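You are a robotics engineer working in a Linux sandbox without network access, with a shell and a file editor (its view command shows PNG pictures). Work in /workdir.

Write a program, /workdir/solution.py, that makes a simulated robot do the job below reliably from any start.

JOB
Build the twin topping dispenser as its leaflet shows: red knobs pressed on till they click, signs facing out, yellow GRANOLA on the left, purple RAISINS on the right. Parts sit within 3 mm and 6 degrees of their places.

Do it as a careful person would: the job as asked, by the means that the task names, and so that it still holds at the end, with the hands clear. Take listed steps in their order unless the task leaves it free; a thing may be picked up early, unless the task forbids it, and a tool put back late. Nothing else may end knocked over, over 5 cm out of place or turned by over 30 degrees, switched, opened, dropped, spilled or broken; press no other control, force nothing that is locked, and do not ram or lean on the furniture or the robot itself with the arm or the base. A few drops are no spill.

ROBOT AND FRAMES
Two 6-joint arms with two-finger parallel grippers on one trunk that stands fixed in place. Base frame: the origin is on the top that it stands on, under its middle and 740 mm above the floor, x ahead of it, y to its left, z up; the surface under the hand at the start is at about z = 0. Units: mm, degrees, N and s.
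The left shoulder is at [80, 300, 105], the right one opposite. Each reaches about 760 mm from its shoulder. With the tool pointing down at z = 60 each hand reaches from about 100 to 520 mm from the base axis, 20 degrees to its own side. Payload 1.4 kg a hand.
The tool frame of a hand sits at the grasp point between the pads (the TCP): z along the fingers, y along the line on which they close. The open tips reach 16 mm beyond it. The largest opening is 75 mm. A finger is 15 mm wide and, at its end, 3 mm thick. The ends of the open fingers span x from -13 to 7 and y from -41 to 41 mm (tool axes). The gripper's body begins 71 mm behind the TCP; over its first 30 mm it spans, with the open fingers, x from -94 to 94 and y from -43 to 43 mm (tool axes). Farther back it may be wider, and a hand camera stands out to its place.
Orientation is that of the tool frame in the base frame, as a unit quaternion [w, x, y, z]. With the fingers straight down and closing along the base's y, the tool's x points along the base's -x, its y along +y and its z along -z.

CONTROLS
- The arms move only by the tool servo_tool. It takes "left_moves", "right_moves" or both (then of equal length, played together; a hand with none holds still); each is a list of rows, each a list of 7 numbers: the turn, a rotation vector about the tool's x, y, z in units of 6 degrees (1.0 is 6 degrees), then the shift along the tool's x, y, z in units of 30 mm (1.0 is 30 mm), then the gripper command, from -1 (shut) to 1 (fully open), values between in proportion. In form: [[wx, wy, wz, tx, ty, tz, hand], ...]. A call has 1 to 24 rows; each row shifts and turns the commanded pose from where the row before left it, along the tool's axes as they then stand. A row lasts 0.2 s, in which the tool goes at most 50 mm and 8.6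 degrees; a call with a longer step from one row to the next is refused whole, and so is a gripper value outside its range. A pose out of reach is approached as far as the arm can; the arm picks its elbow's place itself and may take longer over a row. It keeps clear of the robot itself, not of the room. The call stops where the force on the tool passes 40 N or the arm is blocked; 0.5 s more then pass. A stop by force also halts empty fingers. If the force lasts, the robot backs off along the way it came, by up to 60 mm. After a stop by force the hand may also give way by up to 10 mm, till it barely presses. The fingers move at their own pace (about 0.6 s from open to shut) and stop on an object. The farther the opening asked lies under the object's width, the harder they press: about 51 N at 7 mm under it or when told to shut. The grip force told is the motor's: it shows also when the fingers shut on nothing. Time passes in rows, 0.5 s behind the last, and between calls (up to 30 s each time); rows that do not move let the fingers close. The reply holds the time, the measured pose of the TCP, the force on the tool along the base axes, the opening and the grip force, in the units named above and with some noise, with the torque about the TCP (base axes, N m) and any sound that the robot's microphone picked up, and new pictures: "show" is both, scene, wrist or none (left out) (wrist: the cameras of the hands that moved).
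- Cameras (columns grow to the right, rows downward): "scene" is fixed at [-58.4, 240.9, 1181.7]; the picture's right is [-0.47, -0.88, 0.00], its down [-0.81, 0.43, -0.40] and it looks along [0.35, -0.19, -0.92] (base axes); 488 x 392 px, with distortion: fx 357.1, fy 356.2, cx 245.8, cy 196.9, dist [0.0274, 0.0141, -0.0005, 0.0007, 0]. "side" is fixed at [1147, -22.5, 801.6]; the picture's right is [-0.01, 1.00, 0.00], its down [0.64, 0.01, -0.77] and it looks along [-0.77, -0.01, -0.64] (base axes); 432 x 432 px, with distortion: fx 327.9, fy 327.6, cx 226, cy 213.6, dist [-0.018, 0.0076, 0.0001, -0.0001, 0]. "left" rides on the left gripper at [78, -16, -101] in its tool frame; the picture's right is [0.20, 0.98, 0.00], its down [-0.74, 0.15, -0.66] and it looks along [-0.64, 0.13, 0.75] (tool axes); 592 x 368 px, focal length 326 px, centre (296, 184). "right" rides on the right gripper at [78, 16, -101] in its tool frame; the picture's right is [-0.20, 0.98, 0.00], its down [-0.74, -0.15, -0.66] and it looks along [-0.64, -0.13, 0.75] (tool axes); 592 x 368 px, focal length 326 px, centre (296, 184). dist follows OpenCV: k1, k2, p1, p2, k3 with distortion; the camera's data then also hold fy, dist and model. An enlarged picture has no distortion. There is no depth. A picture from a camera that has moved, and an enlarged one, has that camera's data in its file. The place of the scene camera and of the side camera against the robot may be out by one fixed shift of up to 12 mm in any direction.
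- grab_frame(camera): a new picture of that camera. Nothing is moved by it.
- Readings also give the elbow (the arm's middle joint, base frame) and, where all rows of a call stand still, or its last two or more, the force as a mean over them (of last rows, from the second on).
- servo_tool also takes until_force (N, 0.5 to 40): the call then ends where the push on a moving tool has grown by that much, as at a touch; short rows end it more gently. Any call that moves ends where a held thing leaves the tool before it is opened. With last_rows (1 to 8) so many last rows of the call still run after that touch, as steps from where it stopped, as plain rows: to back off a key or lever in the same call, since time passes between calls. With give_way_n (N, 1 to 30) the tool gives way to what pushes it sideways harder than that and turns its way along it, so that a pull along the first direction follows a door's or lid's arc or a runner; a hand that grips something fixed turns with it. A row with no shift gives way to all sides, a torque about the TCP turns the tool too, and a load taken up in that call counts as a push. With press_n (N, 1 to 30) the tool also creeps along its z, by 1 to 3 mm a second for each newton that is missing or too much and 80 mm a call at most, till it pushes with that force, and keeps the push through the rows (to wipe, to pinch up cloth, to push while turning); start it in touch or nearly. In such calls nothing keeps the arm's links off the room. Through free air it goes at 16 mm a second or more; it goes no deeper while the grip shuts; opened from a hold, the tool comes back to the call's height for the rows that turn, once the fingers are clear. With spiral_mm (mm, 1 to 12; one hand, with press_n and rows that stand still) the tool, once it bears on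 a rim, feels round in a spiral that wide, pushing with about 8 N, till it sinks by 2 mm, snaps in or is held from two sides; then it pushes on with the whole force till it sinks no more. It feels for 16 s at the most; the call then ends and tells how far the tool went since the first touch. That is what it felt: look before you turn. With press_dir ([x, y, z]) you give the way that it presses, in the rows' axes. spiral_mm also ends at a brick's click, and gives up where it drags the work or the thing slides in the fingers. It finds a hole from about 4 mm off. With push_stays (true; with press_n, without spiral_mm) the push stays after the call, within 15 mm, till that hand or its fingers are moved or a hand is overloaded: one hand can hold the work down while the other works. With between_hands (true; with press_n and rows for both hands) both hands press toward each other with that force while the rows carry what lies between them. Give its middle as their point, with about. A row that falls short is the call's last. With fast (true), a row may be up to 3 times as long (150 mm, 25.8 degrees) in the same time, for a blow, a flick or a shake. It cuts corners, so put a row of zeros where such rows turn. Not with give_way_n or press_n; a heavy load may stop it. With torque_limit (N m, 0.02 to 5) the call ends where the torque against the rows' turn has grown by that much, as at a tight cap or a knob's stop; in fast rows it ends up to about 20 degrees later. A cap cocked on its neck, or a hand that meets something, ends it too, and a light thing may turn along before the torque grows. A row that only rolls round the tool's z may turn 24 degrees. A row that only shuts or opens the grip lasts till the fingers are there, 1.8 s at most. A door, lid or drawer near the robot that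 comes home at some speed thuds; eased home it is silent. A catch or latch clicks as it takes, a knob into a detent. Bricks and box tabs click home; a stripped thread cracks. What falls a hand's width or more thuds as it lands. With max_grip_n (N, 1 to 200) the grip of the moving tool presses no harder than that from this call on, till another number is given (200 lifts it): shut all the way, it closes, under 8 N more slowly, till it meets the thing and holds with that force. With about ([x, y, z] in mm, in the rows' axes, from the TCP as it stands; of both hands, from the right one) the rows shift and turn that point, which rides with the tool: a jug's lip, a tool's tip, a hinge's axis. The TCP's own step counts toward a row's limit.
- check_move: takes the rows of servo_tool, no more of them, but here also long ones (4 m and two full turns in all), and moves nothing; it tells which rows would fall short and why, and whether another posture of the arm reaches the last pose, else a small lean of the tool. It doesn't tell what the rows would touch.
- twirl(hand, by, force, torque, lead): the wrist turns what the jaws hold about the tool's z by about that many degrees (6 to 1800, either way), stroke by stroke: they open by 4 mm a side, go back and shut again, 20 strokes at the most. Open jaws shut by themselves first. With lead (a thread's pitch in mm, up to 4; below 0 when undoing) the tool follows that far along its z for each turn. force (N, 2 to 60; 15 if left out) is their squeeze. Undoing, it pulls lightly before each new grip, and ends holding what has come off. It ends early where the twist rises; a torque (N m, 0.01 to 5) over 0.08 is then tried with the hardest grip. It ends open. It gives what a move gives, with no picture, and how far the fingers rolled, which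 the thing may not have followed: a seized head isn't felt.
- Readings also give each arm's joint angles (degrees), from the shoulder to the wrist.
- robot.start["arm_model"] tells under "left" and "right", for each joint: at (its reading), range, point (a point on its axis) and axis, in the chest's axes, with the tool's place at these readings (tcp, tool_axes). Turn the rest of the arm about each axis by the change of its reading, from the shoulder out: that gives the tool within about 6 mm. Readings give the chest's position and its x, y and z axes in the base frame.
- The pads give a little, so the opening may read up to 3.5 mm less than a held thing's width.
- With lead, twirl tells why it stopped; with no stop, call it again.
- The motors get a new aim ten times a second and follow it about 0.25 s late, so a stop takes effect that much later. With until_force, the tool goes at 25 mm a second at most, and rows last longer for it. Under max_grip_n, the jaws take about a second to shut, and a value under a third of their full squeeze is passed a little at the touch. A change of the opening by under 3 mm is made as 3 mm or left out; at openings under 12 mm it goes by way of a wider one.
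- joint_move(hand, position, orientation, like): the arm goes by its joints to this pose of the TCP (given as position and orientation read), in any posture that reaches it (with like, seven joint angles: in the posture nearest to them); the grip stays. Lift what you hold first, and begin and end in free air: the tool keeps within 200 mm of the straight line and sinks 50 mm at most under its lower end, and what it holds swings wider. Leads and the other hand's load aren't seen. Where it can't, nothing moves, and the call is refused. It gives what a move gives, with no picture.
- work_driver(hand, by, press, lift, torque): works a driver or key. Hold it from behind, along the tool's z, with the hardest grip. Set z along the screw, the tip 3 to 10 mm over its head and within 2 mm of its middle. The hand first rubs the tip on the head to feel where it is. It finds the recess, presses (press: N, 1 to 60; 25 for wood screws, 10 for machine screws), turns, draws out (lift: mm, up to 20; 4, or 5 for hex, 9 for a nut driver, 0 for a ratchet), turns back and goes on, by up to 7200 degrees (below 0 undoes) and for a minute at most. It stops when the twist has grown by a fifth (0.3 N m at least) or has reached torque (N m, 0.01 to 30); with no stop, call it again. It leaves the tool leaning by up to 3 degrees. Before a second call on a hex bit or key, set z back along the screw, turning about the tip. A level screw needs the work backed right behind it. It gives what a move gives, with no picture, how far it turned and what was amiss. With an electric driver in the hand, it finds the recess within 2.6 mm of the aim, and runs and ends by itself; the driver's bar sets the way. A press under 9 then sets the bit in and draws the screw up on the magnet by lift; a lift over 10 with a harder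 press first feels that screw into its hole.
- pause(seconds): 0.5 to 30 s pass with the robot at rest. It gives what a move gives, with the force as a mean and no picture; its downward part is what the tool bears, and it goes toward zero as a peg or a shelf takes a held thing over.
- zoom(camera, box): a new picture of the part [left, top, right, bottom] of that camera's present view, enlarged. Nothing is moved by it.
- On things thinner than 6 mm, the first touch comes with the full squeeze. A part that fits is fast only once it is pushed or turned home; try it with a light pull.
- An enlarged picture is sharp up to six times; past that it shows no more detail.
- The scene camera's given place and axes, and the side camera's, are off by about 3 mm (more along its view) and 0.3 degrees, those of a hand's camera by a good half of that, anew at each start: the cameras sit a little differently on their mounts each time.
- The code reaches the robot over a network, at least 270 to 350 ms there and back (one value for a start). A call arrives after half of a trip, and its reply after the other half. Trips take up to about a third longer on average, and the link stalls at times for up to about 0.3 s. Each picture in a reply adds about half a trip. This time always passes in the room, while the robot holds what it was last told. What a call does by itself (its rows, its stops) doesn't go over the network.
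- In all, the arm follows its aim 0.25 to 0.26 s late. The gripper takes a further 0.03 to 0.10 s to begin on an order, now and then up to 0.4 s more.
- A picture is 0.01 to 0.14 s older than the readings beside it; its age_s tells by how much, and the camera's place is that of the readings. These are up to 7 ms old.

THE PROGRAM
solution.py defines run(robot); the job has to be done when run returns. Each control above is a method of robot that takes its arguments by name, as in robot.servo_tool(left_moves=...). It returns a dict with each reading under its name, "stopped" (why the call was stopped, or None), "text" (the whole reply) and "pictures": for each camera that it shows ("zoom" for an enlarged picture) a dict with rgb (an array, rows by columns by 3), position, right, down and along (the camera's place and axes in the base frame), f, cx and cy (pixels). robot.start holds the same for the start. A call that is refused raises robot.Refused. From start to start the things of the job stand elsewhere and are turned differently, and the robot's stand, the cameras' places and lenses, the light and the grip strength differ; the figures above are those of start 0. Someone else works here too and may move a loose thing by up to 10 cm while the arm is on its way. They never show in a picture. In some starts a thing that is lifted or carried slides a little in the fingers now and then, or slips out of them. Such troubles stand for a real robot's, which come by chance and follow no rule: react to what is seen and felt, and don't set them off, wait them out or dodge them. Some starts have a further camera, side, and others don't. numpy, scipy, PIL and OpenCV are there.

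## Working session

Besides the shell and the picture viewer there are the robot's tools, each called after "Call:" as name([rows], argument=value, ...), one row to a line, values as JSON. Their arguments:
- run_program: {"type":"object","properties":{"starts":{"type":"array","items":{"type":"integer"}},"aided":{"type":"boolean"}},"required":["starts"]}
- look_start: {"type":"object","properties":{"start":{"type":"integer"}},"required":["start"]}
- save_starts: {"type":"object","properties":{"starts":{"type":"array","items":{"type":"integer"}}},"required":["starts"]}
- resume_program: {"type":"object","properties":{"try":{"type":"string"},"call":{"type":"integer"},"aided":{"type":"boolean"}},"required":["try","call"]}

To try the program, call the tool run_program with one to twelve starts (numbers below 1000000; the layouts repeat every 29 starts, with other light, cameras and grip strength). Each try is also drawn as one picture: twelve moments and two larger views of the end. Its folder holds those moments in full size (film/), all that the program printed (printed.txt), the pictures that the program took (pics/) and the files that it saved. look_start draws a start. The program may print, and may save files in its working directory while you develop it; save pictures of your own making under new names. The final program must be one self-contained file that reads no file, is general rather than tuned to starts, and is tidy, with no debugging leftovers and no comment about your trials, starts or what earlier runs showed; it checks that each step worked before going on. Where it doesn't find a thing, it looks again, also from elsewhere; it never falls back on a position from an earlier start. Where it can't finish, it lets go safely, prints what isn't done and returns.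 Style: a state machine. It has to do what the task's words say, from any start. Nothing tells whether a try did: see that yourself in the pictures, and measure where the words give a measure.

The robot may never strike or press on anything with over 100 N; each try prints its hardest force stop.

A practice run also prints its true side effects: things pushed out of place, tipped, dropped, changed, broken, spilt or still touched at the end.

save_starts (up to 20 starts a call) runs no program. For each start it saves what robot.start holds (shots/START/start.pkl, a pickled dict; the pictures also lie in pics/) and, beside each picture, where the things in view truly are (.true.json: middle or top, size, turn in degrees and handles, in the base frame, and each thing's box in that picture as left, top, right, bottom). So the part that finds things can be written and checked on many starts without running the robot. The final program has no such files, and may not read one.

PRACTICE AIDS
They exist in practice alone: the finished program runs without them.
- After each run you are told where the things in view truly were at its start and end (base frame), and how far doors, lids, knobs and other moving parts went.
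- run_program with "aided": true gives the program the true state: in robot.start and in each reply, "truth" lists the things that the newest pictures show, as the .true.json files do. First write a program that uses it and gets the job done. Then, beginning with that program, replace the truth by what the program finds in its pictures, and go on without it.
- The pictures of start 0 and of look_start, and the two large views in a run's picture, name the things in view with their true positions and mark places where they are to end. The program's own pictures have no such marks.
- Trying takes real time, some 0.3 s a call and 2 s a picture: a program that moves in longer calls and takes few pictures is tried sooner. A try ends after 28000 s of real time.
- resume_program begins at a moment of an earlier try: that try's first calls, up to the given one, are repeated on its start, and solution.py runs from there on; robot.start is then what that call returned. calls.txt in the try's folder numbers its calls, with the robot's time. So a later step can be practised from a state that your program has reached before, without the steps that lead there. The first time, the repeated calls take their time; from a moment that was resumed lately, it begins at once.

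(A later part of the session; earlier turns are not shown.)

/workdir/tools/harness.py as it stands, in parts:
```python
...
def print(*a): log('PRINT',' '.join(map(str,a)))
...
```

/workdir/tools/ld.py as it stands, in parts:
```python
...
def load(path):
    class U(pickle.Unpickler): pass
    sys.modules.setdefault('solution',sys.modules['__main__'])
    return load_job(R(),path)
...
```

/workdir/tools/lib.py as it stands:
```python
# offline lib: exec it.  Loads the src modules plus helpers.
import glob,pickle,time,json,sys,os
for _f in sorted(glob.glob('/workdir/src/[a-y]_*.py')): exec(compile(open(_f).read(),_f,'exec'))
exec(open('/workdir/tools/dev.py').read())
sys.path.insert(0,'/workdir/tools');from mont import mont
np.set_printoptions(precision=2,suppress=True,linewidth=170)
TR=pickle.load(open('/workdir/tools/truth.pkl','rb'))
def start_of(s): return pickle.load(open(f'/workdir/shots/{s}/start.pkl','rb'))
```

```bash
cd /workdir; cat tools/harness.py tools/mk.sh tools/sm.sh tools/fn.sh tools/x4.py; cat src/c_models.py
```

```text
# ---- development harness: logging, overlays, state pickles, resume
import io,os,sys,traceback
_LOG=open('log.txt','w',buffering=1);_T=[0.,0]
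def log(*a): _LOG.write('%6.1f c%d '%tuple(_T)+' '.join(x if isinstance(x,str) else np.array2string(np.asarray(x,float),precision=1,suppress_small=True,floatmode='fixed') for x in a)+'\n')
_print=print
def print(*a): log('PRINT',' '.join(map(str,a)))
_call=Rig.call
class TimeUp(BaseException): pass
_reply=[None];_truth={}
_lim=[1800.,time.time(),None]
def _call2(s,control,**k):
    if _lim[2] is None: _lim[2]=_T[0] if _T[0] else s.robot.start['t']
    if _T[0]-_lim[2]>_lim[0] or time.time()-_lim[1]>1.6*_lim[0]+200: raise TimeUp()
    r=_call(s,control,**k);_T[0]=r.get('t',_T[0]);_T[1]+=1;_reply[0]=r
    for t in r.get('truth') or []: _truth[t['name']+str(t.get('id',''))]=t
    if r.get('stopped'): log('STOP',r['stopped'])
    for w in('heard','slid','slip'):
        for l in r['text'].split('\n'):
            if w in l and not l.startswith('stopped'): log('HEARD',l[:200]);break
    if control=='servo_tool':
        for h,a in s.arms.items():
            if h+'_moves' in k: _last[h]=len(k[h+'_moves'])
    return r
_last={};Rig.call=_call2
def _lag(a):
    g=a.reading_at(a.goal);return np.r_[rotvec(g@inv(a.reading)),g[:3,3]-a.reading[:3,3]]
_moves=[];_play=Rig.play
def _play2(s,paths,**k):
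    q0={a:a.q for a in paths};r=_play(s,paths,**k)
    for a,p in paths.items(): _moves.append((a.name,len(p),q0[a],a.goal,a.q,inverse(inv(a.shoulder)@a.aim),a.heading,a.trim,_lag(a),a.stray(),a.load is not None,_job[0].state.__name__ if _job[0] else ''))
    for a,p in paths.items(): log('   mv',a.name[0],'n%d'%len(p),'lag',_lag(a),'F',a.force,'gap %.1f'%a.gap)
    return r
Rig.play=_play2
_study=Sight.study;_n=[0];_job=[None]
def _study2(s,views,suspect=None):
    _n[0]+=1;names={id(c):n for n,c in s.rig.cameras.items()}
    data=[(names[id(v.camera)],cv2.imencode('.jpg',v.rgb,[1,97,cv2.IMWRITE_JPEG_SAMPLING_FACTOR,cv2.IMWRITE_JPEG_SAMPLING_FACTOR_444])[1],v.f,v.centre+.5) for v in views]
    _job[0].looked=(data,suspect);save_job(_job[0],'look%03d.pkl'%_n[0]);_job[0].looked=None
    t0=time.process_time();L=suspect.local if suspect else None
    fit,ch=_study(s,views,suspect)
    if ch is not None: log("  CHANGE",twist(ch))
    log('  look%d'%_n[0],'+'.join(names[id(v.camera)][:2] for v in views),'%.1fs'%(time.process_time()-t0),*(['d',twist(inv(L)@suspect.local),'*%d/%.2f'%(fit.seen[suspect],fit.support[suspect])] if suspect else []),' '.join('%s %d/%.2f'%(t.kind.name[:3],fit.seen[t],fit.support[t]) for t in fit.things if fit.seen[t]>25 and t is not suspect and (fit.support[t]<.36 or t.kind.name=='stand')))
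    return fit,ch
Sight.study=_study2
_pan=Rig.panorama
def _pan2(s,*a):
    v=_pan(s,*a)
    if not os.path.exists('pano.pkl') and _T[1]<30: pickle.dump(dict(pic=png(dict(rgb=v.rgb,f=v.f,cx=v.centre[0]+.5,cy=v.centre[1]+.5)),start=dict(s.robot.start),q={h:a.q for h,a in s.arms.items()}),open('pano.pkl','wb'))
    return v
Rig.panorama=_pan2
_note=Job.note
def _note2(s,e):
    if not isinstance(e,Setback): log('CRASH',traceback.format_exc()[-900:]);_conf['crashes']=_conf.get('crashes',0)+1
    if _conf.get('crashes',0)>2: raise TimeUp()
    _note(s,e)
Job.note=_note2
_miss=Job.miss
def _miss2(s,o):
    m=_miss(s,o);t=s.move.thing;P=t.kind.twin(s.place(o),t.pose);R=s.bench.stand.pose[:3,:3]
    log('  miss',o,'%.2f'%m,np.r_[rotvec(t.pose@inv(P))@R,(t.pose-P)[:3,3]@R]);return m
Job.miss=_miss2
def save_job(job,path):
    class P(pickle.Pickler):
        def persistent_id(s,o):
            if o is job.rig.robot: return 'robot'
            if isinstance(o,Site): return 'N' if path.startswith('look') else None
            if isinstance(o,Kind): return 'K'+o.name
            if isinstance(o,Shape): return 'S'+next((n for n,k in job.bench.kinds.items() if k.shape is o),'')
            if isinstance(o,type) and o.__name__ in globals() and globals()[o.__name__] is o: return 'C'+o.__name__
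            if o is job.bench.chart.distances: return 'N'
            if o is job.bench.chart.cells:
                if _chart[0] is not o: _chart[:]=o,os.path.abspath('chart%d.npz'%_T[1]);np.savez_compressed(_chart[1],cells=o)
                return 'H'+_chart[1]
    job.sight.views,vs=[],job.sight.views
    old=job.state;job.state=old.__name__ if old else None;tr=job.__dict__.pop('trouble',None)
    with open(path,'wb') as f: P(f).dump(job.__dict__ and (job,_T[1]))
    job.state=old;job.trouble=tr;job.sight.views=vs
_chart=[None,None];_KF=[]
def load_job(robot,path):
    if not _KF: _KF.extend((make_kinds(),finger_shape()))
    K,F=_KF;ch=[]
    class U(pickle.Unpickler):
        def persistent_load(s,i):
            if i=='robot': return robot
            if i=='N': return None
            if i[0]=='H': ch.append(i[1:]);return None
            return K[i[1:]] if i[0]=='K' else globals()[i[1:]] if i[0]=='C' else K[i[1:]].shape if i[1:] else F
    job,n=U(open(path,'rb')).load();job.state=getattr(job,job.state) if job.state else None;_T[1]=n
    for k,v in dict(hold=None,mishaps=0,fumbles=0,blind_spots=[],reviews=0,snaps=np.inf).items(): job.__dict__.setdefault(k,v)
    job.rig.__dict__.setdefault('snaps',0);job.sight.views=[]
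    for t in job.bench.things: t.__dict__.setdefault('tumbled',False);t.__dict__.setdefault('unread',t.kind.name in SIGNS)
    if not isinstance(job.bench.chart,Chart): job.bench.chart=Chart(job.rig.cameras['scene'])
    if ch:
        z=np.load(ch[0]);c=job.bench.chart
        if 'cells' in z: c.cells=z['cells'];_chart[:]=c.cells,ch[0]
        else:
            v=View(dict(rgb=np.zeros((8,8,3),np.uint8),f=float(z['f']),cx=z['c'][0]+.5,cy=z['c'][1]+.5),job.rig.cameras['scene'])
            grid=np.dstack([np.moveaxis(np.indices(c.SIZE),0,-1)*c.CELL+c.LOW,np.zeros(c.SIZE)]);c.cells=cv2.remap(np.uint8(np.where(z['d']>0,1,2)),np.float32(v.project(grid)[0]),None,cv2.INTER_NEAREST,borderValue=2)
            for a in job.rig.arms.values(): a.trim=np.zeros(6)
        c.measure()
    return job
def _reduce(self,protocol): return _new,(type(self),),self.__dict__
def _new(c): return c.__new__(c)
def report(job):
    b=job.bench
    if not b.all('stand'): return
    for t in b.things:
        if t.station is not None:
            N=b.stand.pose@shift(STATIONS[t.station],0,0)@t.kind.seat;P=t.kind.twin(t.pose,N)
            log('END',t.kind.name,str(t.station),(P[:3,3]-N[:3,3])@b.stand.pose[:3,:3],'%.1f'%apart(P,N)[1])
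def drive(job,until=lambda:False):
    while job.state and not until():
        m=job.move;name=job.state.__name__
        log('==',name,*([m.thing.kind.name,m.arm.name,'st %s'%job.station,'relay' if m.target.station is None else '','cost %.1f w %.0f'%(m.cost,m.width),m.way[0],m.way[-1]] if m and name not in('choose','survey','finish','search','read_signs','review') else []),'cpu %.0f'%time.process_time())
        if name in('choose','line_up','carry','release','brace','press','insert'): save_job(job,'job%d.pkl'%_T[1])
        if name=='choose' and job.open_seats() and job.open_seats()[0][0]==_conf.get('stop'): break
        job.step()
        if time.time()-_lim[1]>1.6*_lim[0]+200: raise TimeUp()
def truth(*names):
    for t in _reply[0].get('truth') or []:
        if any(n in t['name'] for n in names): log('TRUTH',t['name'],t['centre'],'yaw %s tilt %s'%(t['yaw'],t['tilt']),*[k+str(v) for k,v in t.items() if k not in('name','centre','yaw','tilt','size','box','foot_top_z')])
def snap(job,name,cam,points=None):
    cv2.imwrite(name+'.png',job.rig.view(cam,points).rgb[...,::-1])
_conf={}
def run(robot):
    _conf.update(eval(open('/workdir/tools/conf.txt').read()));conf=_conf
    resume=conf.get('resume') if robot.start['t']>0 else None
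    if isinstance(resume,list): resume=min(resume,key=lambda p:abs(p[0]-robot.start['t']))[1]
    job=load_job(robot,resume) if resume else Job(robot)
    _job[0]=job;_lim[:]=conf.get('tmax',1800),time.time(),robot.start['t'];_T[0]=robot.start['t'];_reply[0]=robot.start
    try:
        if 'experiment' in globals(): experiment(job)
        else: drive(job)
    except TimeUp:
        log('TIMEUP');_print('TIMEUP')
    except Exception:
        log('CRASH',traceback.format_exc());_print(traceback.format_exc()[-600:])
    pickle.dump(_moves,open('moves.pkl','wb'));save_job(job,'job_end.pkl');report(job)
    _print('placed',sum(t.station is not None for t in job.bench.things),'cpu %.0f'%time.process_time(),'calls',_T[1])
#!/bin/bash
# dev build: tools/mk.sh "conf dict" [experiment.py]
cd /workdir; echo "${1:-{\}}" > tools/conf.txt; cat src/[a-y]_*.py tools/dev.py tools/harness.py $2 > solution.py; python -m py_compile solution.py
#!/bin/bash
# sm.sh run : summary (prints, sounds, stops, crashes) of each log
for d in /workdir/runs/$1*; do echo "--- $(basename $d) $(tail -1 <(grep -v ' END ' $d/log.txt) | cut -c1-60)"; grep "PRINT\|HEARD\|STOP\|CRASH\|TIMEUP\|Error" $d/log.txt | grep -v "PRINT [a-z]* \[" | sed 's/PRINT //;s/HEARD heard://;s/  */ /g;s/\.[0-9] c[0-9]*//' | cut -c1-110 | head -${2:-40} | tr '\n' '|'; echo; done
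L () 
{ 
    grep -v "END" runs/$1/log.txt | awk -v a=$2 -v b=$3 '$1>=a && $1<=b' | grep -v "${4:-  mv }" | cut -c1-${5:-150} | sed 's/  */ /g'
}
def experiment(job):
    if job.rig.robot.start['t']>0:
        job.rig.__dict__.setdefault('snaps',0);job.__dict__.setdefault('hold',None)
        if _conf.get('state'): job.state=getattr(job,_conf['state'])
    drive(job)

# ---------------------------------------------------------------- the things of the job
# In its own frame each stands as in the finished dispenser, with the front toward -y.

STATIONS = (-66.0, 66.0)
ALONG_Y = turn(X, 90)
BOTH_SIDES = (mirror(1), mirror(-1))


def corner_plates(shape, foot, tip, bevel, **how):
    """Eight bevelled plates that take the corners of a housing between them."""
    outline = [(30, foot), (32.5, foot), (32.5, tip), (32.2, tip), (30, bevel)]
    at = how.pop("at", np.eye(4))
    for quarter, side in itertools.product(turns(Z, 4), BOTH_SIDES):
        shape.piece(prism(outline, 1, (18.8, 32.5)), at @ quarter @ side, **how)


def stand_shape():
    s = Shape("dark")
    s.box((-130, 130), (-78, 78), (0, 9))
    s.box((-130, 130), (52, 60), (9, 77))
    s.box((-130, 130), (-36, 60), (77, 85))
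    for x in STATIONS:
        at = shift(x, 0, 0)
        s.lathe([(24, 85), (23.15, 85), (23.15, 77)], at)
        s.box((-36, 36), (36, 50), (9, 17.3), at=at)
        for side in BOTH_SIDES:
            s.piece(prism([(41.7, 50), (46.7, 50), (46.7, -62), (45.7, -62), (41.7, -50.5)], 2, (9, 15)), at @ side)
        corner_plates(s, 85, 108, 104.8, at=at)
    return s.finish()


def pan_shape():
    s, stretch = Shape("green"), (33.1, 47.6)
    s.box((-37.5, 37.5), (-52, 52), (0.1, 2.3), edges=False)
    s.ring([(4.9, 1), (6.4, 1), (6.9, 2.1), (6.9, 14.8), (6.3, 15.7), (5.4, 15.7), (4.9, 14.8)], 8, stretch)
    s.lathe([(0, 0), (5, 0), (6, 0.27), (6.73, 1), (7, 2), (7, 14.8), (6.84, 15.4), (6.4, 15.84), (5.8, 16), (5.2, 15.84),
             (4.76, 15.4), (4.6, 14.8), (4.6, 2.7), (0, 2.4)], None, 16, stretch)
    s.box((-13.6, 13.6), (-70.3, -54.4), (6, 21.5))
    return s.finish()


def chute_shape():
    s = Shape("dark")
    s.lathe([(18.5, 0), (21.7, 0), (21.7, 27.6), (28.5, 27.6), (28.5, 38), (25.2, 38), (18.5, 27.5), (18.5, 0)])
    s.ring([(19.3, 0), (21.6, 0), (21.6, 27.6), (19.3, 27.6)])
    s.ring([(19.3, 27.6), (28.4, 27.6), (28.4, 38), (26.2, 38)])
    return s.finish()


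def housing_shape():
    s = Shape("white")
    for half in turns(Z, 2):
        s.box((26, 29), (-29, 29), (0, 40), at=half)
        s.box((-5.5, 5.5), (26, 29), (0, 27.2), at=half)
        for side in BOTH_SIDES:
            s.piece(prism([(26, 0), (26, 40), (7.3, 40), (5.5, 36.8), (5.5, 0)], 1, (26, 29)), half @ side)
    return s.finish()


def wheel_shape():
    s = Shape("orange")
    s.lathe([(0, -31.5), (3.8, -31.5), (5, -30), (5, -24.6), (8.9, -24.6), (8.9, 24.6), (5, 24.6), (5, 51),
             (3.8, 52.5), (0, 52.5)], ALONG_Y)
    s.rod(8.9, (-24.6, 24.6), ALONG_Y)
    s.rod(5, (-30, 51), ALONG_Y, tinted=False)
    for sixth in turns(Y, 6):
        s.box((8.5, 22.9), (-22, 22), (-1, 1), at=sixth)
    return s.finish()


def knob_shape():
    s = Shape("red")
    s.lathe([(0, 0), (11.7, 0), (11.7, 16), (20.4, 16), (20.4, 27.3), (19, 29), (0, 29)])
    s.rod(11.7, (0, 16))
    s.rod(20.2, (16, 27.3))
    s.rod(18.8, (27.3, 29))
    return s.finish()


def hopper_shape():
    s = Shape("clear")
    funnel = np.array([(a - d, b * (a - d), z) for a, z in ((29, 27.7), (48, 49.5)) for d in (0, 2.5) for b in (-1, 1)])
    for quarter in turns(Z, 4):
        s.box((45.5, 48), (-48, 45.5), (49.5, 106), at=quarter, clear=True)
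        s.piece(funnel, quarter, clear=True)
        s.box((26.5, 29), (-29, 26.5), (7.8, 27.7), at=quarter, clear=True, tinted=False)
        s.box((29, 32.5), (-32.5, 29), (11.7, 16.2), at=quarter, tinted=False)
    corner_plates(s, 12, 0, 3, tinted=False)
    s.box((-30, 30), (-55.8, -48), (61, 64), tinted=False)
    for side in BOTH_SIDES:
        s.box((26.7, 30), (-54, -48), (64, 92.3), at=side, tinted=False)
        s.box((21.6, 30), (-55.8, -54), (64, 92.3), at=side, tinted=False)
    return s.finish()


def sign_shape(tint):
    s = Shape(tint)
    s.box((-25, 25), (-2, 2), (0, 36))
    return s.finish()


def cover_shape():
    s = Shape("dark")
    s.box((-48, 48), (-48, 48), (7, 10.2))
    s.box((-42.7, 42.7), (-42.7, 42.7), (0, 7))
    s.lathe([(12.7, 10.2), (11.7, 10.2), (11.7, 29), (10.4, 31), (0, 31)])
    s.rod(11.7, (10.2, 29))
    return s.finish()


def rack_shape():
    s = Shape("dark")
    s.box((-34.5, 34.5), (-42, 42), (0, 3.6))
    for y, side in itertools.product((-26, 26), (1, -1)):
        rail = [(2.5, 3.6), (6.7, 3.6), (6.7, 13.2), (3.8, 13.2), (2.5, 11.3)]
        s.piece(prism(rail, 0, (-28.8, 28.8)), shift(0, y, 0) @ mirror(1, side))
    return s.finish()


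def leaflet_shape():
    s = Shape("white")
    s.box((-210, 210), (0, 2), (0, 297), at=turn(X, -30))
    s.piece(prism([(8, 0), (210, 0), (130, 205)], 0, (-140, 140)), edges=False, tinted=False)
    return s.finish()


def finger_shape():
    """A finger, somewhat enlarged, as it hides things from the hand's camera."""
    s = Shape()
    tip = [(x, y, 17.5) for x in (-12, 9) for y in (-1.5, 6)]
    s.piece(np.array(tip + [(x, y, -60) for x in (-88, 12) for y in (-2, 32)], float))
    s.box((-100, 12), (-40, 32), (-72, -57))
    return s.finish()
```

```bash
cd /workdir; cat tools/dev.py; cat tools/sub.py; cat tools/t3.py; ls runs | tail -8; ls runs/028_start3 | grep -v "^look\|^job" | head -20; . tools/fn.sh; grep -n "out of reach" runs/028_start7/log.txt | head -3
```

```text
# ---- development helpers (not in the final program)
import pickle,time
TRUE_KIND={'dispenser stand':'stand','catch pan':'pan','black chute':'chute','wheel housing':'housing','paddle wheel':'wheel','clear hopper':'hopper','granola sign':'granola','raisins sign':'raisins','hopper cover':'cover','red knob':'knob'}
TRUE_OFF={'pan':(0,8.5,0),'wheel':(0,10.5,20.6),'hopper':(0,4,0),'granola':(0,0,4),'raisins':(0,0,4)}
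def truth_poses(truth):
    out=[]
    for t in truth:
        k=TRUE_KIND.get(t['name'])
        if k is None: continue
        T=flat(t['centre'][0],t['centre'][1],t['yaw']);out.append((k,T@shift(TRUE_OFF.get(k,(0,0,0)))))
        if k=='granola': out.append(('rack',T@shift(0,26,0)))
    return out
def unpng(p): return dict(p,rgb=cv2.imdecode(p['rgb'],1)) if p['rgb'].ndim<3 else p
def png(p): return dict(p,rgb=cv2.imencode('.png',p['rgb'])[1])
def draw(view,things,hiders=None,scale=1,gain=1.,gap=5):
    im=(255*(view.rgb[...,::-1]/255.)**(1/gain)).astype(np.uint8)
    im=cv2.resize(im,None,fx=scale,fy=scale,interpolation=cv2.INTER_CUBIC if scale>=1 else cv2.INTER_AREA)
    for t in things:
        i=visible_edges(view,t,things if hiders is None else hiders,gap/scale)
        for u,v in (view.project(apply(t.pose,t.shape.points[i]))[0]+.5)*scale:
            if 0<=u<im.shape[1] and 0<=v<im.shape[0]: im[int(v),int(u)]=(0,255,255) if t.shape.tint else (255,0,255)
    return im
def sub(p,old,new,end=None):
    p='/workdir/'+p if '/' in p else __import__('glob').glob('/workdir/src/%s_*.py'%p)[0]
    s=open(p).read()
    assert old in s,'NOT FOUND: '+old
    i=s.index(old);j=i+len(old) if end is None else (len(s) if end=='' else s.index(end,i))
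    open(p,'w').write(s[:i]+new+s[j:])
exec(open('/workdir/tools/lib.py').read())
class R:
    Refused=Exception
_K=make_kinds();make_kinds=lambda:_K
def bench_of(s):
    r=R();r.start=start_of(s);rig=Rig(r);b=Bench(rig)
    for k,T in truth_poses(TR[s]): b.things.append(Thing(b.kinds[k],T))
    y=(b.all('cover')[0].pose[1,3]+b.all('cover')[1].pose[1,3])/2
    b.things.append(Thing(b.kinds['leaflet'],flat(552,y,-90)));b.clutter_gaps=lambda balls:np.maximum(np.minimum(np.minimum(650-balls[...,0],balls[...,1]+760),max(t.middle[1] for t in b.things)+120-balls[...,1]),balls[...,2]-170)-balls[...,3];return b
def tilt(T): return np.degrees(np.arccos(-T[2,2]))
def simulate(s,only=None):
    b=bench_of(s);line='%2d '%s;t0=time.time()
    for step in STEPS:
        for st,name in enumerate(step):
            loose=[t for t in b.all(name) if t.station is None]
            if not loose: loose=[t for t in b.all(name)];loose=[Thing(loose[0].kind,first[name])];b.things+=loose
            S=b.seat(loose[0].kind,st);th=min(loose,key=lambda t:(-1 if st==0 else 1)*np.dot(t.middle,b.stand.pose[:3,0]) *-1)
            if st==0: first={name:th.pose}
            txt=''
            for k in range(4):
                if only and name not in only: break
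                m=plan_move(b,th,st)
                if not np.isfinite(m.cost): txt+='XXX';break
                txt+=m.arm.name[0]
                if m.target.station is not None: txt+='%.0f'%m.cost+('d%d'%m.way[-1,2] if m.way[-1,2]>1 and name!='chute' else '');break
                th.pose=m.target.pose;th.relays+=1
            th.ride_on(b.stand,S);th.station=st
            if name=='knob' and txt and np.isfinite(m.cost):
                a=m.arm;o=b.rig.arms[OTHER[a.name]];q=a.solve(m.target.pose@m.twin@m.hold);old=a.q,a.gap;a.q,a.gap=q,41.;o.opening=0.
                lead=a.bend(q,th.middle)@b.stand.pose[:3,:3]@THRUST;t1=time.time()
                p=plan_brace(b,o,st,a.balls(q+np.outer((0,18,36),lead),41.).reshape(-1,4));a.q,a.gap=old
                txt+=' t%.0f ov%.0f '%(tilt(m.target.pose@m.twin@m.hold),max(np.maximum(q+26*lead-HIGH,LOW-q-26*lead).max(),0))+('B%s%.0fN t%.0f'%(apply(inv(b.stand.pose),p[1])[:2].round().astype(int),p[2],tilt(p[0])) if p else 'none')+' %.1fs'%(time.time()-t1)
            if name=='pan' and txt: m=plan_push(b,th,4-m.way[-1,1]);txt+='P%s%.0f'%(m.arm.name[0],m.cost)
            line+=(name[:3]+':' if st==0 else '/')+txt if txt else ''
        line+=' '
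    print(line,'%.0fs'%(time.time()-t0),flush=True)
if __name__=='__main__':
    print({k:len(v.holds) for k,v in _K.items()})
    for s in eval(sys.argv[1]): simulate(s,sys.argv[2:] or None)
026_start3
027_start3
028_start0
028_start10
028_start3
028_start5
028_start6
028_start7
calls.txt
chart1110.npz
chart126.npz
chart1268.npz
chart1280.npz
chart144.npz
chart1501.npz
chart208.npz
chart212.npz
chart216.npz
chart220.npz
chart224.npz
chart29.npz
chart932.npz
film
film.png
log.txt
moves.pkl
pano.pkl
pics
351: 519.0 c340 PRINT grasp: the move stopped: out of reach
354: 521.1 c342 PRINT recover: the move stopped: out of reach
357: 523.3 c344 PRINT recover: the move stopped: out of reach
```

```bash
cd /workdir; . tools/fn.sh; L 028_start7 505 530 xxx 170 | head -40; sed -n 335,346p runs/028_start7/calls.txt | cut -c1-250; python -c "
import json;d=json.load(open('shots/0/pics/000_scene.true.json'));print(json.dumps(d)[:900])"; ls shots/0/pics
```

```text
 506.9 c332 mv r n17 lag [ 0.1 -0.1 0.1 -3.4 0.3 -3.3] F [-1.0 -1.8 2.6] gap 66.0
 510.8 c333 mv l n15 lag [ 0.3 0.2 -0.1 -2.4 1.0 -2.8] F [ 0.4 -1.3 0.2] gap 75.0
 511.8 c334 mv l n1 lag [-0.0 -0.2 -0.2 -0.0 0.3 1.8] F [-0.2 -1.0 1.1] gap 75.0
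 511.8 c335 look59 le 0.1s d [-0.0 0.0 0.3 -0.0 -0.2 -0.0] *33/0.73 
 514.6 c336 mv l n7 lag [ 0.2 0.1 0.3 1.5 -1.0 -1.4] F [ 1.4 -2.0 1.1] gap 75.0
 515.6 c337 mv l n1 lag [-0.2 0.1 -0.2 -0.6 0.1 0.5] F [ 0.7 1.7 -0.7] gap 75.0
 515.6 c338 look60 le 0.1s d [-0.0 0.0 -0.7 0.2 0.2 -0.0] *120/0.58 
 515.6 c338 == grasp chute left st 0 cost 2.2 w 57 [ 0.0 0.0 62.0] [ 0.0 0.0 16.0] cpu 38
 517.8 c339 mv l n4 lag [ 0.0 0.1 -0.3 -0.4 0.6 -3.8] F [-0.4 -2.0 1.9] gap 75.0
 519.0 c340 PRINT grasp: the move stopped: out of reach
 519.0 c340 == recover chute left st 0 cost 2.2 w 57 [ 0.0 0.0 62.0] [ 0.0 0.0 16.0] cpu 38
 520.1 c341 mv l n1 lag [ 0.0 0.0 0.0 0.0 -0.0 -0.0] F [ 0.3 -2.1 1.6] gap 75.0
 521.1 c342 PRINT recover: the move stopped: out of reach
 521.1 c342 == recover chute left st 0 cost 2.2 w 57 [ 0.0 0.0 62.0] [ 0.0 0.0 16.0] cpu 38
 522.1 c343 mv l n1 lag [ 0.1 0.0 -0.0 0.7 0.0 -0.4] F [ 0.7 -0.3 1.5] gap 75.0
 523.3 c344 PRINT recover: the move stopped: out of reach
 523.3 c344 == recover chute left st 0 cost 2.2 w 57 [ 0.0 0.0 62.0] [ 0.0 0.0 16.0] cpu 38
 524.4 c345 mv l n1 lag [ 0.0 0.0 0.0 -0.2 0.0 -0.0] F [-0.5 -0.9 2.7] gap 75.0
 525.4 c346 PRINT recover: the move stopped: out of reach
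 525.4 c346 == recover chute left st 0 cost 2.2 w 57 [ 0.0 0.0 62.0] [ 0.0 0.0 16.0] cpu 38
 526.4 c347 mv l n1 lag [ 0.0 0.0 0.0 0.1 -0.1 0.1] F [ 0.2 -1.2 3.1] gap 75.0
 527.4 c348 PRINT recover: the move stopped: out of reach
 527.4 c348 == recover chute left st 0 cost 2.2 w 57 [ 0.0 0.0 62.0] [ 0.0 0.0 16.0] cpu 38
 528.5 c349 mv l n1 lag [ 0.0 0.0 0.0 0.0 -0.0 -0.0] F [-0.4 -2.0 2.5] gap 75.0
335 512.1 s grab_frame
336 514.6 s servo_tool
337 515.6 s servo_tool
338 515.9 s grab_frame
339 517.8 s servo_tool
340 519.0 s servo_tool
341 520.1 s servo_tool
342 521.1 s servo_tool
343 522.1 s servo_tool
344 523.3 s servo_tool
345 524.4 s servo_tool
346 525.4 s servo_tool
{"time_s": 0.0, "things": [{"name": "dispenser stand", "centre": [334.0, 2.0, 54.0], "size": [260.0, 156.0, 108.0], "yaw": -93.0, "tilt": 0, "foot_top_z": [0.0, 108.0], "box": [214, 176, 300, 248]}, {"name": "catch pan", "centre": [353.0, 309.0, 11.0], "size": [80.0, 125.0, 22.0], "yaw": -80.0, "tilt": 0, "foot_top_z": [0.0, 22.0], "box": [164, 250, 179, 260]}, {"name": "black chute", "centre": [279.0, 196.0, 19.0], "size": [57.0, 57.0, 38.0], "yaw": -69.0, "tilt": 0, "foot_top_z": [0.0, 38.0], "box": [205, 242, 222, 259]}, {"name": "wheel housing", "centre": [104.0, 75.0, 20.0], "size": [58.0, 58.0, 40.0], "yaw": 23.0, "tilt": 0, "foot_top_z": [0.0, 40.0], "box": [259, 267, 284, 294]}, {"name": "paddle wheel", "centre": [492.0, 72.0, 21.0], "size": [46.0, 41.0, 84.0], "yaw": -90.0, "tilt": 90, "foot_top_z": [0.0, 41.0], "box": [209, 174, 226, 194]}, {"name": "clear hopper", "centre": [5
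000_left.json
000_left.png
000_left.true.json
000_right.json
000_right.png
000_right.true.json
000_scene.json
000_scene.png
000_scene.true.json
000_side.json
000_side.png
000_side.true.json
```

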